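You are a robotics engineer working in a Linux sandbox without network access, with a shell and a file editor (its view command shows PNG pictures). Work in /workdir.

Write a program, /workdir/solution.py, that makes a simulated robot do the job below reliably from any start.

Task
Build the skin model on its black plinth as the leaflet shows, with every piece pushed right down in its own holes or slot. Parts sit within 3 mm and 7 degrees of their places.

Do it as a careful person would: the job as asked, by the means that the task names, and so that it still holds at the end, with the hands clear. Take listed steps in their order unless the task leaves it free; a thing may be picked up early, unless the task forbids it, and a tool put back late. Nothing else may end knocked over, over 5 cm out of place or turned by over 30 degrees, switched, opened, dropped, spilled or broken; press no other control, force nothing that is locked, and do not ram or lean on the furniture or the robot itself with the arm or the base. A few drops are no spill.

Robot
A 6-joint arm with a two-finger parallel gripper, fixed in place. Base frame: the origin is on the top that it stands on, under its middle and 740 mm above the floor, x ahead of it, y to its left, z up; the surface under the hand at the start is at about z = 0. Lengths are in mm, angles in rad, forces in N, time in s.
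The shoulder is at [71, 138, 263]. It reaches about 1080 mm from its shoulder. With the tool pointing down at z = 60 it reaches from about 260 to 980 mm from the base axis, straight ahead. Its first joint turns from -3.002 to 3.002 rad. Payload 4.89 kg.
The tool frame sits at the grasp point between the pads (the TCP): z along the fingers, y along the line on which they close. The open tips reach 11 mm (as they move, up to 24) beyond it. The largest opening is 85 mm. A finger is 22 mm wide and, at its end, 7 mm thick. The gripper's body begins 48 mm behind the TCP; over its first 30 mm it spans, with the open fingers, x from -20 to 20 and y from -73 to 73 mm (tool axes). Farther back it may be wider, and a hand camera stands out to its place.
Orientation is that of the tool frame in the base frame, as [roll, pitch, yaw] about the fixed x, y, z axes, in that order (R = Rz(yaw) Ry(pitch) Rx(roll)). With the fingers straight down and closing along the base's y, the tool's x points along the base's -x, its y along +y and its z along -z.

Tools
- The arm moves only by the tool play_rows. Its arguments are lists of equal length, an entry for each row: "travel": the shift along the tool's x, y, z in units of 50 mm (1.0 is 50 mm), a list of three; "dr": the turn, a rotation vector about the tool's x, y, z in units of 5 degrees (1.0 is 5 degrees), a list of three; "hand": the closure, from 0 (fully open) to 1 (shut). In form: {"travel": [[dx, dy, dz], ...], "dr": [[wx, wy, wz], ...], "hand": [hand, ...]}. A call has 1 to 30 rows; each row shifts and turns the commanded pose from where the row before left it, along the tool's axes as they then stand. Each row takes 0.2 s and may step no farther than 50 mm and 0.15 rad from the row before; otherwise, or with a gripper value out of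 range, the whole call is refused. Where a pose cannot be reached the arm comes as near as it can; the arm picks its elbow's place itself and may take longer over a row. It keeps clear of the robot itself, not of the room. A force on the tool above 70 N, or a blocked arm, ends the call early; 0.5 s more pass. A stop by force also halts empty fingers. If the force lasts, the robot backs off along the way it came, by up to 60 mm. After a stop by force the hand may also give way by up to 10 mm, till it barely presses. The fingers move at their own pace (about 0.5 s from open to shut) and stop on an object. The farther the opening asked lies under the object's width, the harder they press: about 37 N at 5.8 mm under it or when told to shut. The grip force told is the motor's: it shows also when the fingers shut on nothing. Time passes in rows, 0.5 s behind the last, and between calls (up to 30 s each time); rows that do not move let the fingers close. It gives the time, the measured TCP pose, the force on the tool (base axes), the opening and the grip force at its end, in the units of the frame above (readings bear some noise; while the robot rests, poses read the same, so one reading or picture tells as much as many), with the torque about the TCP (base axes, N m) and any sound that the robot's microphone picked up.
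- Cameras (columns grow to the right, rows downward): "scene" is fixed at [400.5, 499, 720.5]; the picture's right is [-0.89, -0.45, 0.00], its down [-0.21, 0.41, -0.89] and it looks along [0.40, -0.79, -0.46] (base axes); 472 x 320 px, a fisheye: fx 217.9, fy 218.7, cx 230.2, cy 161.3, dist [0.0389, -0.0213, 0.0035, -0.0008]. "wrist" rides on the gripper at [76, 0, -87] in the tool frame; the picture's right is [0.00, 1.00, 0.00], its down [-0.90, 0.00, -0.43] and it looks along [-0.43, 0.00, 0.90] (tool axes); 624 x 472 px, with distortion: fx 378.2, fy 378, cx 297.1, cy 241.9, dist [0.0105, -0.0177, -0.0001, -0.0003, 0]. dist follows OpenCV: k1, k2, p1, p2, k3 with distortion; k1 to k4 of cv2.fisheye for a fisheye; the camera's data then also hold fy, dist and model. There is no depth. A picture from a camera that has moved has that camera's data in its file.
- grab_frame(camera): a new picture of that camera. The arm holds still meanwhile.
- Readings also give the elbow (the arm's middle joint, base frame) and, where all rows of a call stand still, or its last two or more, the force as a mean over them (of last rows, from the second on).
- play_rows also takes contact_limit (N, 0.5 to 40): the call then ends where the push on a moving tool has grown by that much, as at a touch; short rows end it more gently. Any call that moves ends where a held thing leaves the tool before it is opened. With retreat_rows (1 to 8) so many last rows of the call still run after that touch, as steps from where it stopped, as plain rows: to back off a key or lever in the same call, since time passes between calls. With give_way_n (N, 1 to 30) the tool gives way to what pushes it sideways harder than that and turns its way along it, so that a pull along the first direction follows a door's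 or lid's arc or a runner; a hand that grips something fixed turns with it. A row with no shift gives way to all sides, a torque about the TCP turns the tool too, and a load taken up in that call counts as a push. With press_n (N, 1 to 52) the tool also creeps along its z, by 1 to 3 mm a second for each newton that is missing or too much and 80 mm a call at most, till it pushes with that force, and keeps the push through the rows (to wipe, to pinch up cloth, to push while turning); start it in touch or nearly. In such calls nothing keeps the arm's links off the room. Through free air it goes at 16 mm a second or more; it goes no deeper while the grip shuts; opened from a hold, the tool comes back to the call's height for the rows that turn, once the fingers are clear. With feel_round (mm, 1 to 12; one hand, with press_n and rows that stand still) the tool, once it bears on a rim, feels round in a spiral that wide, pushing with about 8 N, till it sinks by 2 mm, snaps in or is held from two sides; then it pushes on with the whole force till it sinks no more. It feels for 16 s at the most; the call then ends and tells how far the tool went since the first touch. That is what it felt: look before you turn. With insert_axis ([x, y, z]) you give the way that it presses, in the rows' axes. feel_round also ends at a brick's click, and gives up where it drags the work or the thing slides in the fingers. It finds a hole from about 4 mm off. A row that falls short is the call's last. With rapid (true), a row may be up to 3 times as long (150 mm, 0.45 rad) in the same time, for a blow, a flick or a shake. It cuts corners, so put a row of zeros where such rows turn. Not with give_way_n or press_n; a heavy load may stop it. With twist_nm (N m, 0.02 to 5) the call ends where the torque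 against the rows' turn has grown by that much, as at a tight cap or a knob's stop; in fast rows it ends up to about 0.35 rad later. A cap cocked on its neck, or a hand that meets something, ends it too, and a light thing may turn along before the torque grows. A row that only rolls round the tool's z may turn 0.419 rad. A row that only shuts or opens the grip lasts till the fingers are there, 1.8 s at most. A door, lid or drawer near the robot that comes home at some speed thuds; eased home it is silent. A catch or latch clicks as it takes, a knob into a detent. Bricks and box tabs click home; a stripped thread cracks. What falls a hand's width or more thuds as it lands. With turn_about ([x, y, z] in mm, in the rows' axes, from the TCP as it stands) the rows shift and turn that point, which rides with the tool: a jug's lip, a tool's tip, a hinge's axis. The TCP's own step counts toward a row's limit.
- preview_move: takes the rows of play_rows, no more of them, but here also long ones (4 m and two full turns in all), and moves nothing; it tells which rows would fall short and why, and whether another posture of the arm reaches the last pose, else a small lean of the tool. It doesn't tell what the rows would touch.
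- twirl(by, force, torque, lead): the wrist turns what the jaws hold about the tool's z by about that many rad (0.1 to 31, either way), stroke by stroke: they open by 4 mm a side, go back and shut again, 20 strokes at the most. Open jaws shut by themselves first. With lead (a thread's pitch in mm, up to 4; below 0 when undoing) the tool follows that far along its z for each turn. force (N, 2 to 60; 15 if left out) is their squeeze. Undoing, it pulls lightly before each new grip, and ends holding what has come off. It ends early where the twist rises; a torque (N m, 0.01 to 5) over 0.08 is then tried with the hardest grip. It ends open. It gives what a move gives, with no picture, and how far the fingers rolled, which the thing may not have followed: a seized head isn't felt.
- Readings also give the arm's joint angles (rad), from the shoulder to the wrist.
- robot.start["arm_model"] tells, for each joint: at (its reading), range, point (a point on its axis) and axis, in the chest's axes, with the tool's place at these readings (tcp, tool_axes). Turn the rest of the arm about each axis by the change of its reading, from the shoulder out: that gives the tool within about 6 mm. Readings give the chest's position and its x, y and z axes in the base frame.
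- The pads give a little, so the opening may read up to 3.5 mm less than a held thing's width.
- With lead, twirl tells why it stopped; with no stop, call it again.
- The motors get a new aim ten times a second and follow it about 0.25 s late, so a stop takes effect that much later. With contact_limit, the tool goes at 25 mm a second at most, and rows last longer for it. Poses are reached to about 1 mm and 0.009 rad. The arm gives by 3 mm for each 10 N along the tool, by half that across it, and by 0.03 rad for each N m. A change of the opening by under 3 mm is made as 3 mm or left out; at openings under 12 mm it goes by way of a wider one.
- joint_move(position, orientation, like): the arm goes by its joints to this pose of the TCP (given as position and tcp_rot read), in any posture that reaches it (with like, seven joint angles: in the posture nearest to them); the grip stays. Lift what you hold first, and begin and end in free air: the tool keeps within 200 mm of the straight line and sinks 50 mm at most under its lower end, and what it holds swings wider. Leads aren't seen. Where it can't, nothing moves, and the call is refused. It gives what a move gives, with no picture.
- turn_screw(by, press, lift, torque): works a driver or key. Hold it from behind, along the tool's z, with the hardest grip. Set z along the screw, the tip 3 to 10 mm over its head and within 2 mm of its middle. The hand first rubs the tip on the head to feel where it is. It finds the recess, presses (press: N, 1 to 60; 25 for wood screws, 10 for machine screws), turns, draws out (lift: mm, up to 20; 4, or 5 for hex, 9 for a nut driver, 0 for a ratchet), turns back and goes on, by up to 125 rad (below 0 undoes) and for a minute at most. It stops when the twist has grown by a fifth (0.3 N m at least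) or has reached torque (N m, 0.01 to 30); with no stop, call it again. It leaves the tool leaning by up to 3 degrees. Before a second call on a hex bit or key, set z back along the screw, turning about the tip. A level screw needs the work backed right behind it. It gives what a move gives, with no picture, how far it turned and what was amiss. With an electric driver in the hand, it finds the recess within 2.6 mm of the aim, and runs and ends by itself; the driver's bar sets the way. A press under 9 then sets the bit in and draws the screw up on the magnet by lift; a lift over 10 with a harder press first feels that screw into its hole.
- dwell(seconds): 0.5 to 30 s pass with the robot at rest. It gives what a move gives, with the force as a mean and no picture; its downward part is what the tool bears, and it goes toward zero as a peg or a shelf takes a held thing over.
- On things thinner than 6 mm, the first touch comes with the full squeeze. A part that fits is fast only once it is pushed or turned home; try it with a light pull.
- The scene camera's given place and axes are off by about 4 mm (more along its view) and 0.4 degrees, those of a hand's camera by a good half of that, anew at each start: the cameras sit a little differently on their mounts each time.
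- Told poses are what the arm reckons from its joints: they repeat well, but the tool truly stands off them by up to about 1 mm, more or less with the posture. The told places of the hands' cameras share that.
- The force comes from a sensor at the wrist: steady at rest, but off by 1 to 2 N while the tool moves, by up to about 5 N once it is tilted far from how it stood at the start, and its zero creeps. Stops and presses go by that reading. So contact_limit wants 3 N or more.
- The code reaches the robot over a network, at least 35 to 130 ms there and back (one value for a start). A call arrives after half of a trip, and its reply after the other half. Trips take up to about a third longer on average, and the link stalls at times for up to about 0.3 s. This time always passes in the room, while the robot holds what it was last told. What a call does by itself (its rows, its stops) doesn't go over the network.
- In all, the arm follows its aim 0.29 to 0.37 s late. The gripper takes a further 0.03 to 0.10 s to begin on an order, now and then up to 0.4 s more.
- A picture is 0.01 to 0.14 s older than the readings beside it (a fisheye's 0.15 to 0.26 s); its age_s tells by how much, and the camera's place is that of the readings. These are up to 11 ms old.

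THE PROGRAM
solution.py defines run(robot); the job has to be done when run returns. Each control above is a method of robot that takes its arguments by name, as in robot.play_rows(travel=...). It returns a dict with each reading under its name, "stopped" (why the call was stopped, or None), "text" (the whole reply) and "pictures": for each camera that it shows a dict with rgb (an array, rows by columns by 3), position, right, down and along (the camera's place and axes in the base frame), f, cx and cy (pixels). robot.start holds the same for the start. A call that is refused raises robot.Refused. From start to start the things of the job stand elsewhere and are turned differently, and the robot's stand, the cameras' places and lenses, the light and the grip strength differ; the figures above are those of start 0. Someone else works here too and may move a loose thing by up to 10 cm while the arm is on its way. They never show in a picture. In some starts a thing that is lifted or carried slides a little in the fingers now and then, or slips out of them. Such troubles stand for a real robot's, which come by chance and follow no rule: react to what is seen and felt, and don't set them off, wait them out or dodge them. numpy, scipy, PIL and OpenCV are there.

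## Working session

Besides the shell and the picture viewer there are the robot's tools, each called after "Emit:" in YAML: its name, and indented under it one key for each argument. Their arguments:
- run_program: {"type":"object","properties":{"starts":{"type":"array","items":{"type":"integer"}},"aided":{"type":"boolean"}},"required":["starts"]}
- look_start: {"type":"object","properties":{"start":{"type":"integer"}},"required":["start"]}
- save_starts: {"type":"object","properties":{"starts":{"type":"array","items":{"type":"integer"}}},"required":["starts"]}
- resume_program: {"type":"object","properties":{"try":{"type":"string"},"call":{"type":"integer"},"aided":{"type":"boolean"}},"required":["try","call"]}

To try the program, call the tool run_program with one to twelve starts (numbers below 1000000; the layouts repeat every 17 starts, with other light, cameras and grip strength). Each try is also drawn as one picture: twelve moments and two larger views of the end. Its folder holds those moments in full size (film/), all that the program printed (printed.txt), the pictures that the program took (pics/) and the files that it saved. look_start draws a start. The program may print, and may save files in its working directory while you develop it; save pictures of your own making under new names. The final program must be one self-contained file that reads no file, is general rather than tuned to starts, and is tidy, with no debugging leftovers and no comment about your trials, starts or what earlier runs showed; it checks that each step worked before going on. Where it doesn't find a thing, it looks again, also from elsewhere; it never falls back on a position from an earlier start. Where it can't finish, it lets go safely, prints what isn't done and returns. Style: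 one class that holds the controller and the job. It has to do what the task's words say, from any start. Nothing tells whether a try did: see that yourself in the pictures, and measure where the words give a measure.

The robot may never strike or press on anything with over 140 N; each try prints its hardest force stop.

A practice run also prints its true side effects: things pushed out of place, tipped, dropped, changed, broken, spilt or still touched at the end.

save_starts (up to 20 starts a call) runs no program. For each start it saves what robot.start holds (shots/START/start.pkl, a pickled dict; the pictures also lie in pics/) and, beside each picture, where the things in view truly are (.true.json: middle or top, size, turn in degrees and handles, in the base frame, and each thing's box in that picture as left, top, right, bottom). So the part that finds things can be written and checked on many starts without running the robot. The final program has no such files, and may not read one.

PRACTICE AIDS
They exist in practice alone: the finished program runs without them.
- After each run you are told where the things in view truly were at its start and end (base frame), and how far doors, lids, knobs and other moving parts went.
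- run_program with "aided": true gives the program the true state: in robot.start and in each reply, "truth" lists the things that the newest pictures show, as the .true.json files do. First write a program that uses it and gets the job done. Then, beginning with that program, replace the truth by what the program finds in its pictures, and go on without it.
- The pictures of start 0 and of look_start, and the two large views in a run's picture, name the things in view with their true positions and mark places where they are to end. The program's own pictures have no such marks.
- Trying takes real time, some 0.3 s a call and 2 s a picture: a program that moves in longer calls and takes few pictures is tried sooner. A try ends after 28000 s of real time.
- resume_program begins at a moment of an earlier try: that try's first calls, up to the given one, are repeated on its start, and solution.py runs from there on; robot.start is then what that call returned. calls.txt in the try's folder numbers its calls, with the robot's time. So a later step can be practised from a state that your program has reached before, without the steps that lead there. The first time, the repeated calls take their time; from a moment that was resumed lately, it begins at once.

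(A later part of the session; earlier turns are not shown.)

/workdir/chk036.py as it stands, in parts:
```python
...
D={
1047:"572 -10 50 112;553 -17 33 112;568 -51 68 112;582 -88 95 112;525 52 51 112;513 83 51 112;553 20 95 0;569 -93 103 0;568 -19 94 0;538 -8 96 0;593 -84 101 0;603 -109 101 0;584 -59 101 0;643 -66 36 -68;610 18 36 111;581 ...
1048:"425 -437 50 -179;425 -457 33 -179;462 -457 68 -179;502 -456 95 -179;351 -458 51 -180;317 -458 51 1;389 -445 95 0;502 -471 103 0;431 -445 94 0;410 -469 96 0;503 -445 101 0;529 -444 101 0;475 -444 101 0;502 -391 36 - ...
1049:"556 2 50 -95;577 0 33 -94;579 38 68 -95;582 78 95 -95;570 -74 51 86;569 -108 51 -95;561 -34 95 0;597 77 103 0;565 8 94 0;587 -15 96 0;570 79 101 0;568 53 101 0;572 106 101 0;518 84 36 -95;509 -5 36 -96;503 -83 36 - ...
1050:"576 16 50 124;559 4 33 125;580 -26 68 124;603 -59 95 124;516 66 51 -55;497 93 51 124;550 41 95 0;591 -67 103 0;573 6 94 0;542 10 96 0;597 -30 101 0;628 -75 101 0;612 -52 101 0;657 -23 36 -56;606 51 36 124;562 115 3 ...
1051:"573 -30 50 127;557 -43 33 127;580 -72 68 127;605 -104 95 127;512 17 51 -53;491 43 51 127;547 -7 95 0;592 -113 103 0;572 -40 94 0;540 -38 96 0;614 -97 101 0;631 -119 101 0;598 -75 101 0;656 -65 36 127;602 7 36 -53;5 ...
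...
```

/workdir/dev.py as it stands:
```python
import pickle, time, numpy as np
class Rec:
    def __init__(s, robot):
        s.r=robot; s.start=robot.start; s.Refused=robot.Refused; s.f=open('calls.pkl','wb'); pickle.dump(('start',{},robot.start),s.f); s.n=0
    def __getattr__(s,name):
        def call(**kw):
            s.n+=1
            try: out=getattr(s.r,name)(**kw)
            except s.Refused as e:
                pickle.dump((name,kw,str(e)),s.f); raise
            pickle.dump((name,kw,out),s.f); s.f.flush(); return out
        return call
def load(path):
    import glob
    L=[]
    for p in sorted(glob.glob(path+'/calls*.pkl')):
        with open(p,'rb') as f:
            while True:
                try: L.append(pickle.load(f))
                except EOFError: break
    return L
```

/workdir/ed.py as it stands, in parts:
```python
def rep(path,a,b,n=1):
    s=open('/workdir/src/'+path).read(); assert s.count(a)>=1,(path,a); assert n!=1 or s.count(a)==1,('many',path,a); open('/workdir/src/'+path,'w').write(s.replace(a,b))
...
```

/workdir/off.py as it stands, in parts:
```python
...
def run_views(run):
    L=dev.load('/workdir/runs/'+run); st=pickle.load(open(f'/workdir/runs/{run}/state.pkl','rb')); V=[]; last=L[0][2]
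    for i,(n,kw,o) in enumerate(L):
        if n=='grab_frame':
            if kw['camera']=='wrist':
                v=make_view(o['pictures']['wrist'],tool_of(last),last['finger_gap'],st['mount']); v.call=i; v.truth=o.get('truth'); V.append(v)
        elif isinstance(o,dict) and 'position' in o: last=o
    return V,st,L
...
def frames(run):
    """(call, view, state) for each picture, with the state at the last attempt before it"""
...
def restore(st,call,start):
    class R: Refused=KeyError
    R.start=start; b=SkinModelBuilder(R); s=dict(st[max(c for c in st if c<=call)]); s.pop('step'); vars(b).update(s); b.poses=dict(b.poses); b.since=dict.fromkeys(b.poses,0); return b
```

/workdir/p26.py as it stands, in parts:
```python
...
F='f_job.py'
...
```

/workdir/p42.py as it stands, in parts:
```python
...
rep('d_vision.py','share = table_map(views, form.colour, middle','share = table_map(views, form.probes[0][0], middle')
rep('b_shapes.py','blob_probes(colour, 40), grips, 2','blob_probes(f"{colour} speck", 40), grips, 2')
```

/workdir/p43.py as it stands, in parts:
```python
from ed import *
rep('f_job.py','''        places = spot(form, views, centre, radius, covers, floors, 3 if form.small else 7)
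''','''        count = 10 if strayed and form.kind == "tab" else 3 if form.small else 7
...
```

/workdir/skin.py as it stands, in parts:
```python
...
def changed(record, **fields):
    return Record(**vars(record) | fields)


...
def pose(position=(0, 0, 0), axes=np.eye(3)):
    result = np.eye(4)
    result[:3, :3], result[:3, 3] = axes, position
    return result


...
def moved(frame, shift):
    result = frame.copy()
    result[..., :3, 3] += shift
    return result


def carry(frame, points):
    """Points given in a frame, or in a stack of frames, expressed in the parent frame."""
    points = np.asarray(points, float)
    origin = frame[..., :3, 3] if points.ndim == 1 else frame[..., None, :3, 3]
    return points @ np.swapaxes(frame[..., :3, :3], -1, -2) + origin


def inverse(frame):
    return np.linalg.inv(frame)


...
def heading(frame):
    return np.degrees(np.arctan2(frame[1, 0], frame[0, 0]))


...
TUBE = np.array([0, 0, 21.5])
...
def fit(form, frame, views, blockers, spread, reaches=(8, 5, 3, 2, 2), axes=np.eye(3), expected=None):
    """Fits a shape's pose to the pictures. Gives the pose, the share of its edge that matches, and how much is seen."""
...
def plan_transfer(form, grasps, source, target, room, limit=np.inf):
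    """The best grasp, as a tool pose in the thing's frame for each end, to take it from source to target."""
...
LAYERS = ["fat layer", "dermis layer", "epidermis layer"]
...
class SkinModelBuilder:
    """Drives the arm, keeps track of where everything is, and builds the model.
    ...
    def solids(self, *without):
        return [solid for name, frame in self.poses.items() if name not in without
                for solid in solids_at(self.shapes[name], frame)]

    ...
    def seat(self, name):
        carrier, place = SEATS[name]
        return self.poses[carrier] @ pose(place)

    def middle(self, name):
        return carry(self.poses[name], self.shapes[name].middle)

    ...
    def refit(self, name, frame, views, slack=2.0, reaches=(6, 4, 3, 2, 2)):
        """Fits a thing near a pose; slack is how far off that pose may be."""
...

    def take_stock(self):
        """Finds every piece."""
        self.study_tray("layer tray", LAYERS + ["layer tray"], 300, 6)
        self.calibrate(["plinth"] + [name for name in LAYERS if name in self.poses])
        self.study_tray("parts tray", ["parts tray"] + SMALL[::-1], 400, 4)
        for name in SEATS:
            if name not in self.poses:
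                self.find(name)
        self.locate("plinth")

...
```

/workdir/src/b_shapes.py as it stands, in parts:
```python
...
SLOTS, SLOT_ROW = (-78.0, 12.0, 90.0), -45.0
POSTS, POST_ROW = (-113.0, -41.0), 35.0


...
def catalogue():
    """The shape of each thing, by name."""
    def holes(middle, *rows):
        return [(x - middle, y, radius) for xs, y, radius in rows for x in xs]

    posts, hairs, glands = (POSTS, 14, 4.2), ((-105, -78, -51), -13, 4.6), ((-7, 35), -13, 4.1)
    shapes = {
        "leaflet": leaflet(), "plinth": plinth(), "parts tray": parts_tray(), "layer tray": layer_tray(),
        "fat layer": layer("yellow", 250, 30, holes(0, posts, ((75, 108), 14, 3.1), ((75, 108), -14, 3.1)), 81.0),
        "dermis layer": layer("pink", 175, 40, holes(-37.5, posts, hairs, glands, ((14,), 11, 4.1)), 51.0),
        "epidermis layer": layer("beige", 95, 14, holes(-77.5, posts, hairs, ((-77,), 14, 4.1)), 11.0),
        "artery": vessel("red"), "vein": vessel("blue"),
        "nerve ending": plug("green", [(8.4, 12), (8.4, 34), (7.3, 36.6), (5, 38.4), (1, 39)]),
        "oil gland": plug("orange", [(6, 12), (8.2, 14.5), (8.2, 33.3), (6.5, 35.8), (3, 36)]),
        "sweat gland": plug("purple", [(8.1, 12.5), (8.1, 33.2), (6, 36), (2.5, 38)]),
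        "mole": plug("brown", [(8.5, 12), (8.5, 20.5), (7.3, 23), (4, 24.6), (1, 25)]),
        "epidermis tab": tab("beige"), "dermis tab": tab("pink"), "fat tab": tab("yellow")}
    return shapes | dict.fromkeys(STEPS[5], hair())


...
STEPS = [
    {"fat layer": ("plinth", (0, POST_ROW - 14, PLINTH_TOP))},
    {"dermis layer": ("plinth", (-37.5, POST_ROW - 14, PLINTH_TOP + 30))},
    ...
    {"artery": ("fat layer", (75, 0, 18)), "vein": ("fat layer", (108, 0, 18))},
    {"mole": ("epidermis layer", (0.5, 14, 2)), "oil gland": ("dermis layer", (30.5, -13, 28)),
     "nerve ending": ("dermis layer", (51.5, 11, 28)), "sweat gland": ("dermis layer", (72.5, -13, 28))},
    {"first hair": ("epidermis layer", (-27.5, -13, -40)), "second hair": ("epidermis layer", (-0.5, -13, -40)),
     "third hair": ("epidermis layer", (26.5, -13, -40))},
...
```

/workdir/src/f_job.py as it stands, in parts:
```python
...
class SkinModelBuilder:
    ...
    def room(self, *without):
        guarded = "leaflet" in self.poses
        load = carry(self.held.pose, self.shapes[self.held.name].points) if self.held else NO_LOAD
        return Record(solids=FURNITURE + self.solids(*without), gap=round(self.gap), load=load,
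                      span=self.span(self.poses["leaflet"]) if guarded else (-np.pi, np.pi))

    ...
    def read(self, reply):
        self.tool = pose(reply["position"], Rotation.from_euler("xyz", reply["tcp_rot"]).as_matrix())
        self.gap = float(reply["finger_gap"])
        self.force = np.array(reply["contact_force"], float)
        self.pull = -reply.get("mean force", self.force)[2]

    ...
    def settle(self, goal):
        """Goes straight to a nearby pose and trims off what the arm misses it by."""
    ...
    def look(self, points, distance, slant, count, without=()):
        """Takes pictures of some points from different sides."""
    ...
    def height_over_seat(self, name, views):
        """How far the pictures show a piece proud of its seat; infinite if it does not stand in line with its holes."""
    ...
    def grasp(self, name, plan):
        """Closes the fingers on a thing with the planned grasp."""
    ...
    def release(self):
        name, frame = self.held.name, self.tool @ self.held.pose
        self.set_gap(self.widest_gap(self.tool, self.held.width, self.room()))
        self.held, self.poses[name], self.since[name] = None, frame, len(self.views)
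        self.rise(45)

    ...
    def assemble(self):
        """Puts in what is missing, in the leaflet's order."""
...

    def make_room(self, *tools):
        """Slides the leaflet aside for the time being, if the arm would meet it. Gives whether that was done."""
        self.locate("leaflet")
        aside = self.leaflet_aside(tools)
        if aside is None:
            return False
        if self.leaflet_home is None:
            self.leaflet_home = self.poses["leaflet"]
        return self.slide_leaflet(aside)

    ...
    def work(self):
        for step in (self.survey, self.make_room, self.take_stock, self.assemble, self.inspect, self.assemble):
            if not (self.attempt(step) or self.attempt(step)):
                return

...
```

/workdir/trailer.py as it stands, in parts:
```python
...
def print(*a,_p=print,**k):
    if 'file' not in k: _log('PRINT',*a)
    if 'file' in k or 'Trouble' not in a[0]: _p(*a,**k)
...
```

```bash
cd /workdir && cat runs/036_start1056/pics/606_wrist.json; ls runs/036_start1056/pics | wc -l;  ls runs/036_start1056/pics | tail -24 | tr '\n' ' '; tail -14 runs/036_start1056/calls.txt; grep -n "^def fit" -A32 skin.py; cat trailer.py
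```

```text
{"position": [538.1, 189.4, 397.7], "right": [0.9684, -0.0797, 0.2366], "down": [-0.2079, -0.782, 0.5876], "along": [0.1383, -0.6181, -0.7739], "f": 378.2, "cx": 297.1, "cy": 241.9, "fy": 378.0, "dist": [0.0105, -0.0177, -0.0001, -0.0003, 0], "model": "radial", "age_s": 0.027}262
555_wrist.json 555_wrist.png 566_wrist.json 566_wrist.png 578_wrist.json 578_wrist.png 580_wrist.json 580_wrist.png 582_wrist.json 582_wrist.png 585_wrist.json 585_wrist.png 587_wrist.json 587_wrist.png 589_wrist.json 589_wrist.png 591_wrist.json 591_wrist.png 601_wrist.json 601_wrist.png 603_wrist.json 603_wrist.png 606_wrist.json 606_wrist.png 542 1034.6 s play_rows
543 1037.6 s play_rows
544 1040.5 s play_rows
545 1041.8 s play_rows
546 1045.2 s play_rows
547 1046.5 s play_rows
548 1048.3 s play_rows
549 1049.9 s play_rows
550 1050.0 s grab_frame
551 1053.7 s play_rows
552 1053.7 s grab_frame
553 1055.2 s play_rows
554 1057.3 s play_rows
555 1057.4 s grab_frame
657:def fit(form, frame, views, blockers, spread, reaches=(8, 5, 3, 2, 2), axes=np.eye(3), expected=None):
658-    """Fits a shape's pose to the pictures. Gives the pose, the share of its edge that matches, and how much is seen."""
659-    expected = frame if expected is None else expected
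660-    for reach in reaches:
661-        rows, values = prior_equations(form, frame, expected, spread, axes)
662-        edges = [edge_equations(view, form, frame, blockers, reach) for view in views]
663-        rows, values = np.vstack([rows] + [e[0] for e in edges]), np.concatenate([values] + [e[2] for e in edges])
664-        step = np.linalg.solve(rows.T @ rows, rows.T @ values)
665-        frame = stepped(frame, step[:3], step[3:], carry(frame, form.middle))
666-    seen = sum(e[4] for e in edges)
667-    return Record(pose=frame, match=sum(e[3] for e in edges) / max(seen, 1), seen=seen,
668-                  matches=[e[3] / max(e[4], 1) for e in edges], counts=[e[4] for e in edges])
669-
670-
671-def evidence(result):
672-    """By how much a fit's matched edge outweighs its unmatched edge."""
673-    return result.seen * (result.match - 0.45)
674-
675-
676-def table_map(views, colour, grid, covers):
677-    """Mean colour membership, over the views that show them, of a grid of points."""
678-    total, count = np.zeros(grid.shape[:2], np.float32), np.zeros(grid.shape[:2], np.float32)
679-    for view in views:
680-        mask = open_map(view).copy()
681-        for points in covers:
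682-            if np.min((points - view.camera[:3, 3]) @ view.camera[:3, 2]) > -100:
683-                blank_out(mask, view, points, 4)
684-        pixels = project(view, grid)
685-        shown = sample(mask, pixels)
686-        total += shown * sample(colour_map(view, colour), pixels)
687-        count += shown
688-    return total / np.maximum(count, 0.8)
689-


# ======== DEV
import pickle as _pk, time as _tm, traceback as _tb
np.set_printoptions(suppress=True,linewidth=200,precision=2)
_TT={}; _LOG=None; _T0=_tm.time(); _B=SkinModelBuilder; _R=[None]; _N0=[0]; _ST={}; _HOOK=[None]
def _log(*a):
    print(f"[{getattr(_R[0],'n',0)}]",*a,file=_LOG,flush=True)
def _d(T,form=None):
    p=T[:3,3] if form is None else carry(T,form.middle)
    return f"{np.round(p,1)} yaw {heading(T):.1f} tilt {angle_between(T[:3,2],Z):.1f}"
def _e(A,B):
    D=inverse(A)@B; return f"d{np.round(D[:3,3],2)} r{np.round(np.degrees(twist(np.eye(4),D)),2)}"
class _Rec:
    def __init__(s, robot):
        s.r=robot; s.start=robot.start; s.Refused=robot.Refused; s.k=0; s.f=open('calls00.pkl','wb'); _pk.dump(('start',{},robot.start),s.f); s.n=_N0[0]; s.last=robot.start; s.truth=None
    def __getattr__(s,name):
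        def call(**kw):
            s.n+=1; t=_tm.time()
            if s.f.tell()>25e6: s.k+=1; s.f=open(f'calls{s.k:02d}.pkl','wb')
            try: out=getattr(s.r,name)(**kw)
            except s.Refused as e:
                _pk.dump((name,kw,str(e)),s.f); raise
            _pk.dump((name,kw,out),s.f); s.f.flush(); _TT[name]=_TT.get(name,0)+_tm.time()-t
            if name=='grab_frame': s.truth=out.get('truth')
            if name=='play_rows':
                prev=s.last; s.last=out
                if 'short' in out['text'] or 'near as' in out['text']: _log('   TEXT',[l[:200] for l in out['text'].split('\n') if 'short' in l or 'near as' in l])
                if out['stopped'] or 'press_n' in kw: _log('   rows',{k:v for k,v in kw.items() if k not in('travel','dr','hand','insert_axis')},'z',out['position'][2],'F',out['contact_force'],'gap',out['finger_gap'],'|',(out['stopped'] or '')[11:50],np.round(np.array(out['position'])-prev['position'],1))
            return out
        return call
def _wrap(name,fmt):
    f=getattr(_B,name,None)
    if f is None: return
    def g(self,*a,**k):
        before=dict(self.poses); held=self.held and Record(**vars(self.held)); t=_tm.time()
        out=f(self,*a,**k)
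        try:
            m=fmt(self,a,out,before,held)
            if m is not None: _log(name,m,f'({_tm.time()-t:.0f}s)' if _tm.time()-t>3 else '')
        except Exception as e: _log(name,'fmt',repr(e))
        return out
    setattr(_B,name,g)
_fit=fit; _last=[]
def fit(*a,**k):
    r=_fit(*a,**k); _last.append(r); del _last[:-12]; return r
def _m(k=1): return ' '.join(f"m{np.round(r.matches,2)} n{np.array(r.counts,int)}" for r in _last[-k:])
_wrap('search',lambda s,a,o,b,h:f"{a[0]} {o} {_d(s.poses[a[0]],s.shapes[a[0]]) if o else ''} best {max([r.match for r in _last[-6:]],default=0):.2f}")
_wrap('calibrate',lambda s,a,o,b,h:_e(np.eye(4),s.mount))
_wrap('confirm',lambda s,a,o,b,h:f"{a[0]} {o} v{len(s.views)-1} {_d(s.poses[a[0]],s.shapes[a[0]])} {_e(b[a[0]],s.poses[a[0]])} {_m()}")
_wrap('check_hold',lambda s,a,o,b,h:f"{h.name} {_te(h.name,s.shapes[h.name],s.tool@h.pose)} -> {_te(h.name,s.shapes[h.name],s.tool@s.held.pose)} v{len(s.views)-1} gap {s.gap} k {_last[-11 if s.shapes[h.name].kind=='vessel' else -3].match:.2f} s {max(r.match for r in _last[-2:]):.2f}")
_wrap('settle',lambda s,a,o,b,h:f"{np.round(s.tool[:3,3]-a[0][:3,3],2)} {np.round(np.degrees(twist(a[0],s.tool)),2)}")
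_wrap('weigh',lambda s,a,o,b,h:f"{o:.2f} over {o-h.pull:.2f}" if h else None)
_wrap('read_print',lambda s,a,o,b,h:_e(b[a[0]],s.poses[a[0]]))
_wrap('lower',lambda s,a,o,b,h:f"left {o:.1f} F {s.force}")
_wrap('grasp',lambda s,a,o,b,h:f"{a[0]} gap {s.gap} lean {angle_between(s.tool[:3,2],-Z):.0f} cost {a[1].cost:.1f} tool {_d(a[1].pick)}")
_wrap('release',lambda s,a,o,b,h:f"{h.name} {_e(s.seat(h.name)@h.spin,s.poses[h.name])}")
def _tr(name,near):
    ts=[t for t in (_R[0].truth or []) if name.split()[-1] in t['name'] and (name.split()[-1] in('hair','ending','mole','vein','artery') or name.split()[0]==[w for w in t['name'].split() if w!='model'][0])]
    return min(ts,key=lambda t:np.linalg.norm(t['centre']-near)) if ts else None
def _te(name,form,T):
    m=carry(T,form.middle); t=_tr(name,m)
    return '' if t is None else f"ERR {np.round(m-t['centre'],1)} tilt {angle_between(T[:3,2],Z):.0f}/{t['tilt']}"
_wrap('height_over_seat',lambda s,a,o,b,h:None if np.linalg.norm((b[a[0]]-s.seat(a[0]))[:2,3])>60 else f"{a[0]} {o:.1f} v{len(s.views)-1} m {[round(r.match,2) for r in _last[-3:]]} n {_last[-2].seen:.0f} mid {np.round(carry(inverse(s.seat(a[0]))@s.poses[a[0]],s.shapes[a[0]].middle)-s.shapes[a[0]].middle,1)} {_te(a[0],s.shapes[a[0]],s.poses[a[0]])} t={_R[0].last['time_s']} real {_tm.time()-_T0:.0f}")
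_wrap('leaflet_aside',lambda s,a,o,b,h:f"span {np.round(s.span(s.poses['leaflet']),2)} {None if o is None else _e(s.poses['leaflet'],o)}")
def print(*a,_p=print,**k):
    if 'file' not in k: _log('PRINT',*a)
    if 'file' in k or 'Trouble' not in a[0]: _p(*a,**k)
_att=_B.attempt
def _attempt(self,step,*a):
    if not self.held:
        _ST[_R[0].n]=dict(step=step.__name__+' '+' '.join(x for x in a if isinstance(x,str)),poses=dict(self.poses),mount=self.mount,built=list(self.built),lost=dict(self.lost),closure=self.closure,leaflet_home=self.leaflet_home); _pk.dump(_ST,open('states.pkl','wb'))
    return _att(self,step,*a)
_B.attempt=_attempt
def run(robot):
    global _LOG
    _LOG=open('dev.txt','w'); _R[0]=_Rec(robot); b=_B(_R[0])
    try: (_HOOK[0] or _B.build)(b)
    except Exception: _log(_tb.format_exc()); print(_tb.format_exc()[-400:])
    _log('END real',round(_tm.time()-_T0),'cpu',round(_tm.process_time()),{k:round(v) for k,v in _TT.items()},'robot',_R[0].last['time_s'],_tm.strftime('%H:%M:%S'))
    import resource; _log('RSS',resource.getrusage(0).ru_maxrss//1000)
    _pk.dump(dict(poses=b.poses,mount=b.mount,built=b.built),open('state.pkl','wb'))
    return b
```

```bash
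cd /workdir && cat src/e_planning.py
```

```text
# ---------------------------------------------------------------- planning
# A room holds the solids to keep clear of, the span that the base may turn in, the fingers' gap,
# and the points of the load in the tool frame.

TABLE = box(0, 0, -100, 0, 4000, 4000)
STAND = [box(0, -40, 66, 102, 310, 350), rod(0, 0, 0, 66, 125)]
FURNITURE = [TABLE] + STAND
COLUMN = rod(ROOT[0], ROOT[1], 100, 340, 80)
NO_LOAD = np.zeros((0, 3))
PLAY = 6.0
TRAVEL_HEIGHT = 150.0


def grasps_of(form):
    """Tool poses in a thing's own frame, with the width that each grips and its cost."""
    tools, widths, costs = [], [], []
    for style in form.grips:
        centres, radii = hand_spheres(style.width + 1)
        for (x, z), tilt, depth, shift in style.ways:
            axes = turn(Y, tilt) @ DOWN
            tip = np.array([x, 0, z]) + axes @ (shift, 0, depth)
            local = (style.contact - tip) @ axes
            touched = local[(np.abs(local[:, 0]) <= 10) & (local[:, 2] <= -1.2) & (local[:, 2] >= -34)]
            firmness = np.sqrt(touched.var(0).sum()) if len(touched) > 3 else 0.0
            tool = style.frame @ pose(tip - tip_reach(style.width) * axes[:, 2], axes)
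            if firmness > 1.1 and clearance(carry(tool, centres), radii, form.solids, 1.0).min() > 0:
                tools.append(tool)
                widths.append(style.width)
                costs.append(style.cost + 6 / firmness + (touched[:, 0].mean() / 8) ** 2
                             + (7 / touched[:, 2].min()) ** 2)
    return Record(tools=np.array(tools), widths=np.array(widths, float), costs=np.array(costs))


def shun(grasps, number):
    """Makes a grasp that has failed, and those like it, dearer."""
    unlike = (grasps.tools - grasps.tools[number])[:, :3] / (0.4, 0.4, 0.4, 5)
    grasps.costs += 2 * np.exp(-np.sum(unlike ** 2, (1, 2)))


def base_span(points, base):
    """The span round a base angle in which the shoulder's housing keeps clear of some points."""
    angles = np.arange(JOINT_LOW[0], JOINT_HIGH[0], 0.02)
    local = (points - ROOT) @ Rotation.from_rotvec(angles[:, None] * Z).as_matrix()
    blocked = angles[clearance(local, 0, [SHOULDER]).min(1) < 7]
    free = np.setdiff1d(angles, blocked)
    inside = free[np.abs(free - base).argmin()]
    low, high = blocked[blocked < inside].max(initial=-np.pi), blocked[blocked > inside].min(initial=np.pi)
    return min(low, base - 0.01), max(high, base + 0.01)


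def margins(tools, room):
    """Free distance round the finger tips, the rest of the hand with its load, and the arm's links."""
    joints, reached = joints_for(tools)
    reached &= (joints[:, 0] > room.span[0]) & (joints[:, 0] < room.span[1])
    result = np.full((3, len(tools)), -np.inf)
    if reached.any():
        centres, radii = hand_spheres(room.gap)
        tips = centres[:, 2] > -22
        body, sizes = np.vstack([centres[~tips], room.load]), np.r_[radii[~tips], np.zeros(len(room.load))]
        tools, solids = tools[reached], room.solids + [COLUMN]
        result[:, reached] = [clearance(carry(tools, centres[tips]), radii[tips], solids, 16.0).min(-1),
                              clearance(carry(tools, body), sizes, solids, 20.0).min(-1),
                              clearance(*arm_at(joints[reached])[1:], room.solids, 30.0).min(-1)]
    return result


def shortfall(margin, least, wanted):
    """A cost that is zero where there is the wanted margin, one at the least, and infinite below."""
    return np.where(margin < least, np.inf, (np.maximum(wanted - margin, 0) / (wanted - least)) ** 2)


def lean_cost(tools):
    lean = angle_between(tools[..., :3, 2], -Z)
    return np.where(lean > 72, np.inf, (lean / 40) ** 2)


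def strain(tools, room):
    """How awkward each tool pose is; infinite where it is out of reach or something is in the way."""
    joints = joints_for(tools)[0]
    tips, body, links = margins(tools, room)
    spare = np.minimum(spare_travel(joints), 3 * np.minimum(joints[:, 0] - room.span[0], room.span[1] - joints[:, 0]))
    return (4 * shortfall(tips, 0.2, 3.5) + 4 * shortfall(body, 2, 14) + 4 * shortfall(links, 6, 30)
            + 2 * shortfall(spare, 0.04, 0.4))


def end_costs(tools, rises, room):
    """Cost of each tool pose as one end of a transfer, which the hand reaches and leaves vertically."""
    cost = lean_cost(tools) + (angle_between(tools[:, :3, :3] @ unit(CAMERA_PLACE - 30 * Z), Z) / 75) ** 4
    worst = np.zeros(len(tools))
    for rise in rises:
        left = np.isfinite(cost + worst)
        worst[left] = np.maximum(worst[left], strain(moved(tools[left], rise * Z), room))
    return cost + worst


def plan_transfer(form, grasps, source, target, room, limit=np.inf):
    """The best grasp, as a tool pose in the thing's frame for each end, to take it from source to target."""
    spins = np.array([flat(0, 0, 0, 360 * k / form.symmetry) for k in range(form.symmetry)])
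    spun = spins @ grasps.tools[:, None]
    ends = [(source @ spun, (0, 20, 60)), (target @ spun, (0, form.entry / 2, form.entry + 25))]
    bound = grasps.costs + sum(lean_cost(tools).min(1) for tools, _ in ends)
    best, batch = None, max(10, 240 // form.symmetry)
    for width in np.unique(grasps.widths):
        opened = changed(room, gap=width + PLAY)
        order = [k for k in np.argsort(bound) if grasps.widths[k] == width]
        for first in range(0, len(order), batch):
            chosen, costs = np.array(order[first:first + batch]), []
            chosen = chosen[bound[chosen] < limit - 0.3]
            for tools, rises in ends:
                costs.append(end_costs(tools[chosen].reshape(-1, 4, 4), rises, opened).reshape(-1, form.symmetry))
                possible = np.isfinite(costs[-1]).any(1)
                chosen, costs = chosen[possible], [cost[possible] for cost in costs]
            totals = grasps.costs[chosen] + costs[0].min(1) + costs[1].min(1)
            if totals.min(initial=np.inf) < limit:
                k, limit = totals.argmin(), totals.min()
                best = Record(cost=limit, width=width, number=chosen[k], pick=spun[chosen[k], costs[0][k].argmin()],
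                              place=spun[chosen[k], costs[1][k].argmin()])
    return best


def plan_delivery(form, grasps, source, target, room, limit=np.inf):
    """A transfer that ends at the target or, where the fingers would be in the way, a short drop above it."""
    for drop in (0, 3, 6):
        plan = plan_transfer(form, grasps, source, moved(target, drop * Z), room, limit - drop)
        if plan:
            return changed(plan, cost=plan.cost + drop, drop=drop)
    return None


def leaning_axes(leans, turns):
    """Tool axes that point down or lean from that by some angles, each at some turns round the vertical."""
    tilts = [np.eye(3)] + [turn(turn(Z, yaw) @ X, lean) for lean in leans for yaw in range(0, 360, 45)]
    return np.array([tilt @ turn(Z, 360 * k / turns) @ DOWN for tilt in tilts for k in range(turns)])


def plan_drag(points, room):
    """The tool pose with the shut tips on top of a thing's points, and the shift that takes it into the open.

    The thing is kept among the others, as only there the table is sure to be under it.
    """
    floor, ceiling, middle = points[:, 2].min(), points[:, 2].max(), points.mean(0)
    walls = [solid for solid in room.solids if corners(solid)[:, 2].max() > floor + 4]
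    spread = np.vstack([corners(solid) for solid in room.solids[len(FURNITURE):]])
    among = cv2.convexHull(spread[:, :2].astype(np.float32))
    lengths = np.arange(0, 81, 5)
    shifts = np.array([[turn(Z, yaw) @ X * length for length in lengths] for yaw in range(0, 360, 15)])
    inside = np.array([[cv2.pointPolygonTest(among, end[:2].tolist(), True) for end in row] for row in middle + shifts])
    gaps = clearance(points + shifts[:, :, None], 0, walls, 18.0).min(-1)
    headroom = clearance(middle + 70 * Z + shifts, 0, walls, 90.0)
    passable = (np.minimum.accumulate(gaps, 1) > min(gaps[0, 0], 0) - 1) & (inside > min(inside[0, 0], -20) - 1)
    gains = np.where(passable & (lengths >= 15), gaps + headroom / 4 - lengths / 10, -np.inf)
    shift = shifts[np.unravel_index(gains.argmax(), gains.shape)]
    axes = leaning_axes((15, 30), 12)
    tools = np.tile(np.eye(4), (len(axes), 1, 1))
    tools[:, :3, :3] = axes
    tools[:, :3, 3] = points[points[:, 2] > ceiling - 5].mean(0) - tip_reach(0) * axes[:, :, 2]
    tools[:, 2, 3] += ceiling - carry(tools, hand_spheres(0)[0])[..., 2].min(1) + 1
    shut = changed(room, gap=0)
    costs = end_costs(tools, (0, 30), shut) + end_costs(moved(tools, shift), (0, 30), shut)
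    return (tools[costs.argmin()], shift) if np.isfinite(costs.min() - gains.max()) else (None, None)


def lowest_point(tool, room):
    centres, radii = hand_spheres(room.gap)
    return min(np.min(carry(tool, centres)[:, 2] - radii), carry(tool, room.load)[:, 2].min(initial=np.inf))


def path_margin(path, room):
    """The least free distance along a path of tool poses."""
    tools = np.array(path)
    if np.abs(np.diff(joints_for(tools)[0], axis=0)).max(initial=0) > 0.5:
        return -np.inf
    return margins(tools, room).min()


def way_up(start, height, room):
    """Poses from start up to where the hand and its load are above a height, and by how much the way is too tight."""
    rise = height - lowest_point(start, room)
    if rise <= 0:
        return [start], 0.0
    wanted = min(path_margin([start], room) - 1, 8.0)
    pulls = [pull * unit((ROOT - start[:3, 3]) * (1, 1, 0)) for pull in (0, 30, 70, 130, -50)]
    steps = [0 * X] + [turn(Z, yaw) @ X * size for size in (45, 100) for yaw in range(0, 360, 45)]
    best, most = [start], -np.inf
    for step, pull in product(steps, pulls):
        corners_passed = [start, moved(start, step), moved(start, step + pull + rise * Z)]
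        margin = path_margin([start] + paced(corners_passed, 15), room)
        if margin > most + 0.5:
            best, most = corners_passed, margin
        if margin >= wanted:
            break
    return best, max(wanted - most, 0.0) if most > min(wanted, 1.5) - 1 else np.inf


def plan_route(start, goal, room):
    """Legs, each a list of poses, that lead up from start, across by the joints and down to goal."""
    best, least = None, np.inf
    for height in TRAVEL_HEIGHT + np.array([0, 50, 120, 220]):
        (up, tight_up), (down, tight_down) = way_up(start, height, room), way_up(goal, height, room)
        first, last = joints_for(np.array([up[-1], down[-1]]))[0]
        for bow in (0, 0.25, 0.5):
            count = int(np.max(np.abs(last - first) / (0.025, 0.025, 0.03, 0.045, 0.045, 0.065)) + 80 * bow) + 2
            stretch = bow * np.sin(np.linspace(0, np.pi, count))[:, None] * (0, 1, -1, 0, 0, 0)
            across = list(arm_at(np.linspace(first, last, count) + stretch)[0])
            margin = path_margin(across, room)
            if np.isfinite(margin):
                break
        sag = height - 30 - min(lowest_point(tool, room) for tool in across[::5])
        tight = tight_up + tight_down + max(15 - margin, 0) + max(sag, 0) / 20
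        if margin > 2 and tight < least:
            best, least = [[tool] for tool in up[1:]] + [across] + [[tool] for tool in down[-2::-1]], tight
        if least == 0:
            break
    return best


def plan_views(points, distance, slant, current, earlier, blockers, room):
    """Tool poses, best first, from which the wrist camera sees the points, unlike the earlier tool poses."""
    target = points.mean(0)
    axes = np.tile(leaning_axes((18, 36), 15), (4, 1, 1))
    ranges = np.repeat([1.0, 1.25, 1.6, 2.0], len(axes) // 4)
    sights = axes @ unit(np.array([-0.25, 0, 1]))
    eyes = target - sights * distance * ranges[:, None]
    tools = np.tile(np.eye(4), (len(axes), 1, 1))
    tools[:, :3, :3], tools[:, :3, 3] = axes, eyes - axes @ CAMERA_PLACE
    joints, usable = joints_for(tools)
    usable &= (tools[:, 2, 3] > 135) & (joints[:, 0] > room.span[0]) & (joints[:, 0] < room.span[1])
    tools, joints, sights, eyes, ranges = (a[usable] for a in (tools, joints, sights, eyes, ranges))
    cost = 4 * (ranges - 1) + ((angle_between(sights, -Z) - slant) / 20) ** 2
    cost += np.abs(joints - joints_for(current[None])[0]) @ (0.4, 0.4, 0.4, 0.4, 0.4, 0.25)
    for tool in earlier:
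        cost += 4 * np.exp(-(angle_between(sights, target - carry(tool, CAMERA_PLACE)) / 32) ** 2)
        cost += np.exp(-(angle_between(tools[:, :3, 0], tool[:3, 0]) / 45) ** 2)
    cost += 8 * (1 - in_sight(eyes[:, None], points[None, ::len(points) // 12 + 1], blockers).mean(1))
    order = np.argsort(cost)[:200]
    cost = cost[order] + 2 * strain(tools[order], room)
    return [tools[order[k]] for k in np.argsort(cost)[:6] if np.isfinite(cost[k])]
```

```bash
cd /workdir && cat > t95.py <<'E'
from off import *
import glob,sys
from multiprocessing import Pool
def one(run):
    try:
        V,st,L=run_views(run)
    except Exception as e: return None
    if len(st['built'])<15: return None
    class R: start=L[0][2]
    b=SkinModelBuilder(R); b.mount=st['mount']; b.poses=st['poses']; b.since={n:0 for n in b.poses}; b.built=st['built']
    out=[]
    for vs in (V[-4:-1],V[-4:-3],V[-3:-2],V[-2:-1],V[-1:]):
        P=b.refit('plinth',b.poses['plinth'],vs,4.0); F=b.refit('fat layer',b.seat('fat layer'),vs,4.0)
        ve=b.refit('vein',b.seat('vein'),vs,3.0)
        y=(inverse(P.pose)@F.pose@pose((108,0,0)))[1,3]; y0=(inverse(P.pose)@F.pose@pose((-77,0,0)))[1,3]
        yv=carry(inverse(P.pose)@ve.pose,TUBE)[1]
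        out.append(f"{y:5.1f} {yv:5.1f}"+(f" y0 {y0:5.1f} a {heading(inverse(P.pose)@F.pose):5.2f} m {P.match:.2f} {F.match:.2f} {ve.match:.2f}" if len(vs)>1 else ''))
    return run+' '+' | '.join(out)
if __name__=='__main__':
    runs=[p.split('/')[-1] for k in ('035','028','026','025') for p in sorted(glob.glob(f'runs/{k}_*'))]
    with Pool(3) as p:
        for r in p.imap(one,runs):
            if r: print(r,flush=True)
E
nproc; time python3 t95.py
```

```text
2
035_start1041  18.6  18.7 y0  20.0 a -0.44 m 0.83 0.84 0.95 |  19.0  20.8 |  18.5  18.9 |  17.7  18.4 |  17.6  17.1
035_start1042  21.0  21.3 y0  20.6 a  0.11 m 0.85 0.70 0.91 |  21.8  21.4 |  20.2  18.9 |  21.3  22.9 |  21.4  23.2
035_start1044  21.0  22.0 y0  18.9 a  0.64 m 0.63 0.86 0.97 |  21.2  21.9 |  20.4  22.2 |  21.9  22.2 |  20.8  21.9
035_start1045  22.7  22.4 y0  20.0 a  0.83 m 0.76 0.71 0.98 |  22.4  22.3 |  22.2  22.7 |  22.8  22.7 |  22.8  22.9
035_start1046  19.1  20.1 y0  19.1 a -0.01 m 0.70 0.95 0.83 |  21.4  21.5 |  19.4  20.3 |  21.4  21.1 |  19.8  20.0
035_start1053  19.7  20.3 y0  20.4 a -0.22 m 0.78 0.73 0.91 |  19.1  20.4 |  18.8  18.9 |  20.2  23.1 |  20.3  22.0
035_start2015  20.1  20.5 y0  19.0 a  0.32 m 0.69 0.93 0.62 |  23.5  23.7 |  20.8  20.9 |  21.0  20.9 |  20.7  20.9
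028_start1019  20.2  20.3 y0  20.1 a  0.03 m 0.80 0.81 0.94 |  20.9  20.4 |  19.6  18.1 |  20.6  22.4 |  20.7  21.8
028_start1021  19.1  19.3 y0  18.4 a  0.23 m 0.67 0.95 0.96 |  18.8  19.2 |  19.1  19.3 |  21.0  19.8 |  19.8  20.4
028_start1022  22.8  15.5 y0  26.1 a -1.02 m 0.65 0.80 1.00 |  20.4  19.5 |  26.7  19.3 |  21.0  20.2 |  21.7  16.8
028_start1023  22.1  21.7 y0  20.9 a  0.39 m 0.77 0.87 0.93 |  22.1  22.5 |  22.1  21.9 |  21.3  21.7 |  20.8  21.9
028_start1024  22.2  22.8 y0  19.7 a  0.77 m 0.84 0.77 0.91 |  22.5  23.7 |  22.2  22.3 |  21.7  20.1 |  21.4  21.7
028_start1025  21.3  21.8 y0  19.6 a  0.51 m 0.81 0.85 0.96 |  20.7  21.9 |  20.4  19.1 |  21.6  22.5 |  21.1  22.7
028_start1026  20.2  21.8 y0  21.0 a -0.25 m 0.54 0.77 0.95 |  20.9  21.4 |  21.2  22.3 |  20.9  19.6 |  22.1  19.8
028_start1028  18.8  19.4 y0  20.8 a -0.63 m 0.78 0.84 0.89 |  18.9  20.0 |  24.7  18.6 |  21.2  20.5 |  20.4  20.6
026_start1013  20.9  20.6 y0  20.0 a  0.27 m 0.73 0.91 0.96 |  21.6  20.7 |  21.2  22.0 |  20.3  19.5 |  20.2  20.2
026_start1015  21.3  21.1 y0  22.2 a -0.29 m 0.61 0.91 1.00 |  20.7  20.1 |  21.0  20.6 |  21.0  20.3 |  20.7  20.0
026_start1016  20.8  20.5 y0  20.2 a  0.17 m 0.95 0.97 0.96 |  20.8  20.9 |  21.4  20.4 |  20.6  20.3 |  20.9  21.1
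026_start1017  20.2  19.9 y0  20.4 a -0.04 m 0.61 0.85 0.99 |  20.4  20.5 |  21.7  19.8 |  20.0  20.3 |  19.8  20.2
026_start1018  27.1  22.5 y0  23.7 a  1.04 m 0.65 0.88 1.00 |  22.4  20.7 |  26.4  22.1 |  23.4  21.1 |  20.2  21.3
025_start1004  20.2  19.9 y0  18.9 a  0.40 m 0.70 0.97 0.97 |  19.5  19.3 |  20.0  20.6 |  21.0  19.5 |  20.5  20.8
025_start1005  26.1  18.5 y0  26.7 a -0.21 m 0.71 0.75 0.95 |  19.7  20.2 |  28.9  21.3 |  21.0  20.4 |  19.0  19.4
025_start1006  20.1  20.4 y0  20.9 a -0.25 m 0.68 0.93 0.97 |  19.9  20.1 |  19.8  20.0 |  21.0  20.8 |  19.5  19.8
025_start1007  21.2  21.4 y0  20.4 a  0.25 m 0.86 0.83 0.93 |  21.6  22.3 |  21.1  21.0 |  20.5  18.6 |  20.3  20.1
025_start1008  18.7  19.1 y0  22.3 a -1.12 m 0.85 0.61 0.92 |  20.5  19.1 |  18.2  17.1 |  19.2  21.8 |  19.5  20.6
025_start1009  18.8  19.1 y0  20.4 a -0.50 m 0.68 0.88 0.99 |  18.8  19.5 |  20.1  19.8 |  18.8  18.5 |  18.8  19.1
025_start1010  17.6  18.1 y0  18.1 a -0.14 m 0.67 0.82 0.97 |  17.8  18.9 |  16.7  17.9 |  18.6  19.7 |  18.1  18.5
real	0m26.428s
user	0m45.454s
sys	0m3.681s
```

View /workdir/start0/pics/000_wrist.png

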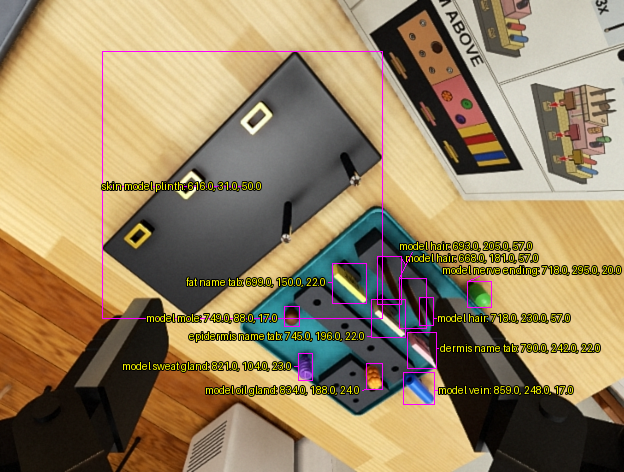

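```bash
cd /workdir && cat >> chk036.py <<'E'
print()
rows=[]
for k,s in D.items():
    a=np.array([[float(v) for v in r.split()] for r in s.split(';')])
    ref=np.array([(0,0),(-78,-45),(12,-45),(90,-45),(-77.5,20)]);P=a[[0,13,14,15,3],:2]
    rc,pc=ref.mean(0),P.mean(0);z=np.sum(((P-pc)@(1,1j))*np.conj((ref-rc)@(1,1j)));t=np.angle(z)
    R=np.array([[np.cos(t),-np.sin(t)],[np.sin(t),np.cos(t)]]);l=(a[:,:2]-pc)@R+rc
    l[10:13]=l[10:13][np.argsort(l[10:13,0])]
    rows.append(l);print(k,np.round(np.degrees(t),2),'fat',np.round(l[1,1],1),'artery',np.round(l[4,1],1),'vein',np.round(l[5],1),'sweat',np.round(l[6,1],1))
rows=np.array(rows)
for n,m,s in zip(names,rows.mean(0),rows.std(0)):print(n,np.round(m,2),np.round(s,2))
E
python3 chk036.py | tail -28
```

```text
1047 111.52 fat 20.6 artery 21.4 vein [108.   21.2] sweat 7.0
1048 -179.02 fat 19.6 artery 19.4 vein [108.   18.8] sweat 7.0
1049 -95.1 fat 21.6 artery 21.2 vein [108.9  23.2] sweat 8.7
1050 124.47 fat 20.5 artery 20.9 vein [108.2  21.3] sweat 7.0
1051 127.22 fat 20.9 artery 20.5 vein [108.   21.5] sweat 7.1
1052 -91.97 fat 19.8 artery 20.4 vein [108.3  19.5] sweat 7.0
1054 -47.26 fat 20.8 artery 21.6 vein [109.1  21.5] sweat 7.2
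1055 127.05 fat 20.3 artery 20.9 vein [107.8  20.4] sweat 8.2
1056 82.13 fat 19.3 artery 17.6 vein [107.9  17. ] sweat 8.0
1057 132.16 fat 20.6 artery 20.1 vein [108.4  20.3] sweat 7.4
1058 121.59 fat 20.3 artery 20.5 vein [108.9  20.6] sweat 7.4
1060 165.83 fat 20.9 artery 21.3 vein [106.9  21.1] sweat 8.1
plinth [0.03 0.08] [0.4  0.29]
fat [ 0.25 20.44] [0.43 0.59]
dermis [-37.26  19.92] [0.49 0.37]
epi [-77.34  19.84] [0.44 0.21]
artery [75.15 20.47] [0.64 1.05]
vein [108.19  20.53] [0.57 1.5 ]
sweat [35.11  7.52] [0.53 0.56]
mole [-76.92  34.85] [0.46 0.53]
oil [-6.87  7.75] [0.41 0.62]
nerve [14.35 31.6 ] [0.62 0.63]
h [-104.49    7.95] [0.61 0.47]
h [-77.59   8.01] [0.78 0.51]
h [-50.64   7.69] [0.62 0.45]
etab [-78.01 -44.96] [0.36 0.27]
dtab [ 11.99 -44.98] [0.29 0.33]
ftab [ 89.84 -44.98] [0.29 0.16]
```

```bash
cd /workdir && cat > t96.py <<'E'
from off import *
import glob,sys
from multiprocessing import Pool
def one(run):
    F,st,start=frames(run)
    c=min(k for k in st if st[k]['step'].startswith('advance'))
    c0=min(k for k in st if st[k]['step'].startswith('take_stock'))
    b=restore(st,c,start); out={}
    for name in LAYERS:
        ca=min(k for k in st if st[k]['step']=='advance '+name)
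        bb=restore(st,ca,start)
        vs=[v for v in F if v.call>c0][:6]
        form=b.shapes[name]; T=b.poses[name]; bl=b.solids(name)
        edges=changed(form,outlines=form.outlines[:6])
        E=fit(edges,T,vs,bl,(2,2,.3,.05,.05,2),(5,4,3,2,2),T[:3,:3])
        if E.match<.6: continue
        for k in range(6,len(form.outlines),2):
            h=changed(form,outlines=form.outlines[k:k+1],middle=form.outlines[k].points.mean(0))
            H=fit(h,E.pose,vs,bl,(3,3,.02,.01,.01,.01),(4,3,2,2),T[:3,:3])
            if H.match>.7: out[name,tuple(np.round(h.middle[:2],1))]=carry(inverse(E.pose)@H.pose,h.middle)[:2]
    return out
if __name__=='__main__':
    runs=[p.split('/')[-1] for k in ('035','028','026') for p in sorted(glob.glob(f'runs/{k}_*'))]
    A={}
    with Pool(2) as p:
        for r in p.imap(one,runs):
            for k,v in r.items(): A.setdefault(k,[]).append(v)
    for k,v in A.items(): print(k[0],np.array(k[1]),len(v),np.median(v,0),np.std(v,0))
E
time python3 t96.py
```

```text
multiprocessing.pool.RemoteTraceback: 
"""
Traceback (most recent call last):
  File "/workdir/t96.py", line 6, in one
    c=min(k for k in st if st[k]['step'].startswith('advance'))
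ValueError: min() iterable argument is empty
"""

The above exception was the direct cause of the following exception:

Traceback (most recent call last):
  File "/workdir/t96.py", line 26, in <module>
    for r in p.imap(one,runs):
             ~~~~~~^^^^^^^^^^
ValueError: min() iterable argument is empty

real	0m47.073s
user	1m22.991s
sys	0m2.067s
```

```bash
cd /workdir && sed -i "s/for k in ('035','028','026')/for k in ('035','028')/" t96.py && time python3 t96.py
```

```text
fat layer [-113.   14.] 14 [-112.93   15.03] [0.19 0.1 ]
fat layer [-41.  14.] 15 [-40.95  15.04] [0.18 0.06]
fat layer [75. 14.] 15 [74.93 14.05] [0.11 0.07]
fat layer [108.  14.] 15 [107.93  14.09] [0.09 0.11]
fat layer [ 75. -14.] 15 [ 74.95 -13.89] [0.11 0.04]
fat layer [108. -14.] 15 [107.96 -13.88] [0.09 0.08]
dermis layer [-75.5  14. ] 15 [-75.45  14.95] [0.1  0.03]
dermis layer [-3.5 14. ] 15 [-3.49 14.95] [0.06 0.04]
dermis layer [-67.5 -13. ] 15 [-67.46 -12.04] [0.1  0.03]
dermis layer [-40.5 -13. ] 15 [-40.49 -12.03] [0.08 0.04]
dermis layer [-13.5 -13. ] 15 [-13.5  -12.05] [0.06 0.03]
dermis layer [ 30.5 -13. ] 15 [ 30.48 -12.03] [0.04 0.03]
dermis layer [ 72.5 -13. ] 15 [ 72.47 -12.02] [0.06 0.03]
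dermis layer [51.5 11. ] 15 [51.48 11.96] [0.05 0.03]
epidermis layer [-35.5  14. ] 15 [-35.48  15.  ] [0.08 0.04]
epidermis layer [36.5 14. ] 15 [36.47 15.01] [0.08 0.03]
epidermis layer [-27.5 -13. ] 15 [-27.49 -11.99] [0.07 0.03]
epidermis layer [ -0.5 -13. ] 15 [ -0.52 -11.98] [0.08 0.03]
epidermis layer [ 26.5 -13. ] 15 [ 26.48 -11.99] [0.08 0.04]
epidermis layer [ 0.5 14. ] 15 [ 0.47 15.01] [0.08 0.03]
real	0m49.032s
user	1m25.885s
sys	0m1.383s
```

```bash
cd /workdir && cp -r src src_036 && cat ed.py && python3 - <<'E'
from ed import rep
rep('b_shapes.py','(POSTS, 14, 4.2), ((-105, -78, -51), -13, 4.6), ((-7, 35), -13, 4.1)','(POSTS, 15, 4.2), ((-105, -78, -51), -12, 4.6), ((-7, 35), -12, 4.1)')
rep('b_shapes.py','((14,), 11, 4.1)','((14,), 12, 4.1)')
rep('b_shapes.py','((-77,), 14, 4.1)','((-77,), 15, 4.1)')
rep('b_shapes.py','POSTS, POST_ROW = (-113.0, -41.0), 35.0\n','POSTS, POST_ROW, LAYER_ROW = (-113.0, -41.0), 35.0, 20.0\n')
s=open('src/b_shapes.py').read()
s=s.replace('POST_ROW - 14','LAYER_ROW').replace('(0.5, 14, 2)','(0.5, 15, 2)').replace(', -13, 28)',', -12, 28)').replace(', 11, 28)',', 12, 28)').replace(', -13, -40)',', -12, -40)')
open('src/b_shapes.py','w').write(s)
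rep('f_job.py','''    def make_room(self, *tools):''','''    def skew(self):
        """How far the fat layer's free end has swung aside, as the vein on it and the tab before it show."""
        pair = ["vein", "fat tab"]
        views = self.look(np.array([self.middle(name) for name in pair]), 220, 20, 3, pair)
        if not (views and all(self.height_over_seat(name, views) < 2.5 for name in pair)):
            raise RuntimeError("the free end of the fat layer cannot be made out")
        return (self.middle("vein") - self.middle("fat tab")) @ self.poses["plinth"][:3, 1] - (LAYER_ROW - SLOT_ROW)

    def square_up(self):
        """Brings the fat layer, which has play on its posts, into line with the plinth; the vein is its handle."""
        for _ in range(4):
            self.assemble()
            skew = self.skew()
            if abs(skew) < 1.5:
                return
            vein = self.poses["vein"]
            plan = plan_transfer(self.shapes["vein"], self.grasps["vein"], vein, vein, self.room("vein"))
            if plan is None:
                break
            self.built.remove("vein")
            self.grasp("vein", plan)
            self.settle(moved(self.tool, -skew * self.poses["plinth"][:3, 1]))
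            self.release()
        raise RuntimeError("the fat layer is not in line with the plinth")

    def make_room(self, *tools):''')
rep('f_job.py','self.assemble, self.inspect, self.assemble):','self.assemble, self.inspect, self.square_up):')
E
diff src_036/b_shapes.py src/b_shapes.py; grep -n '14\b' src/d_vision.py | head; sh mkdev.sh; ls *.py | tr '\n' ' '; cat resume*.py 2>/dev/null | head -60
```

```text
def rep(path,a,b,n=1):
    s=open('/workdir/src/'+path).read(); assert s.count(a)>=1,(path,a); assert n!=1 or s.count(a)==1,('many',path,a); open('/workdir/src/'+path,'w').write(s.replace(a,b))
def block(path,start,end,new):
    s=open('/workdir/src/'+path).read(); i=s.index(start); j=s.index(end,i+len(start)) if end else len(s); open('/workdir/src/'+path,'w').write(s[:i]+new+s[j:])
140c140
< POSTS, POST_ROW = (-113.0, -41.0), 35.0
---
> POSTS, POST_ROW, LAYER_ROW = (-113.0, -41.0), 35.0, 20.0
204c204
<     posts, hairs, glands = (POSTS, 14, 4.2), ((-105, -78, -51), -13, 4.6), ((-7, 35), -13, 4.1)
---
>     posts, hairs, glands = (POSTS, 15, 4.2), ((-105, -78, -51), -12, 4.6), ((-7, 35), -12, 4.1)
208,209c208,209
<         "dermis layer": layer("pink", 175, 40, holes(-37.5, posts, hairs, glands, ((14,), 11, 4.1)), 51.0),
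<         "epidermis layer": layer("beige", 95, 14, holes(-77.5, posts, hairs, ((-77,), 14, 4.1)), 11.0),
---
>         "dermis layer": layer("pink", 175, 40, holes(-37.5, posts, hairs, glands, ((14,), 12, 4.1)), 51.0),
>         "epidermis layer": layer("beige", 95, 14, holes(-77.5, posts, hairs, ((-77,), 15, 4.1)), 11.0),
221,223c221,223
<     {"fat layer": ("plinth", (0, POST_ROW - 14, PLINTH_TOP))},
<     {"dermis layer": ("plinth", (-37.5, POST_ROW - 14, PLINTH_TOP + 30))},
<     {"epidermis layer": ("plinth", (-77.5, POST_ROW - 14, PLINTH_TOP + 70))},
---
>     {"fat layer": ("plinth", (0, LAYER_ROW, PLINTH_TOP))},
>     {"dermis layer": ("plinth", (-37.5, LAYER_ROW, PLINTH_TOP + 30))},
>     {"epidermis layer": ("plinth", (-77.5, LAYER_ROW, PLINTH_TOP + 70))},
225,228c225,228
<     {"mole": ("epidermis layer", (0.5, 14, 2)), "oil gland": ("dermis layer", (30.5, -13, 28)),
<      "nerve ending": ("dermis layer", (51.5, 11, 28)), "sweat gland": ("dermis layer", (72.5, -13, 28))},
<     {"first hair": ("epidermis layer", (-27.5, -13, -40)), "second hair": ("epidermis layer", (-0.5, -13, -40)),
<      "third hair": ("epidermis layer", (26.5, -13, -40))},
---
>     {"mole": ("epidermis layer", (0.5, 15, 2)), "oil gland": ("dermis layer", (30.5, -12, 28)),
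>      "nerve ending": ("dermis layer", (51.5, 12, 28)), "sweat gland": ("dermis layer", (72.5, -12, 28))},
>     {"first hair": ("epidermis layer", (-27.5, -12, -40)), "second hair": ("epidermis layer", (-0.5, -12, -40)),
>      "third hair": ("epidermis layer", (26.5, -12, -40))},
13:BLEACHED = {"yellow": ((55, 90), (0.16, 0.6), (0.85, 2)), "beige": ((-360, 360), (-1, 0.14), (0.88, 2))}
69:            result = colour_map(view, colour.split()[0], True) * np.clip((unlike - 0.06) / 0.14, 0, 1)
1842 skin.py
c1.py chk036.py cmp.py dev.py ed.py explore.py final_candidate_029.py final_candidate_036.py h1.py hook.py hookdrop.py hookstock.py lay.py m1.py m2.py m3.py m4.py m5.py m6.py mk.py mkhook.py mkres.py mont.py off.py p20.py p21.py p22.py p23.py p24.py p25.py p26.py p27.py p28.py p29.py p30.py p31.py p32.py p33.py p34.py p35.py p36.py p37.py p40.py p41.py p42.py p43.py shot.py skin.py sol_013.py solution.py t1.py t10.py t11.py t12.py t13.py t14.py t15.py t16.py t17.py t18.py t19.py t2.py t20.py t21.py t22.py t23.py t24.py t25.py t26.py t27.py t28.py t29.py t3.py t30.py t31.py t32.py t33.py t34.py t35.py t36.py t37.py t38.py t39.py t4.py t40.py t41.py t42.py t43.py t44.py t45.py t46.py t47.py t48.py t49.py t5.py t50.py t51.py t52.py t53.py t54.py t55.py t56.py t57.py t58.py t59.py t6.py t60.py t61.py t62.py t63.py t64.py t65.py t66.py t67.py t68.py t69.py t7.py t70.py t71.py t72.py t73.py t74.py t75.py t8.py t80.py t81.py t82.py t83.py t84.py t85.py t86.py t87.py t88.py t89.py t9.py t90.py t91.py t92.py t93.py t95.py t96.py trailer.py vis0.py 
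```

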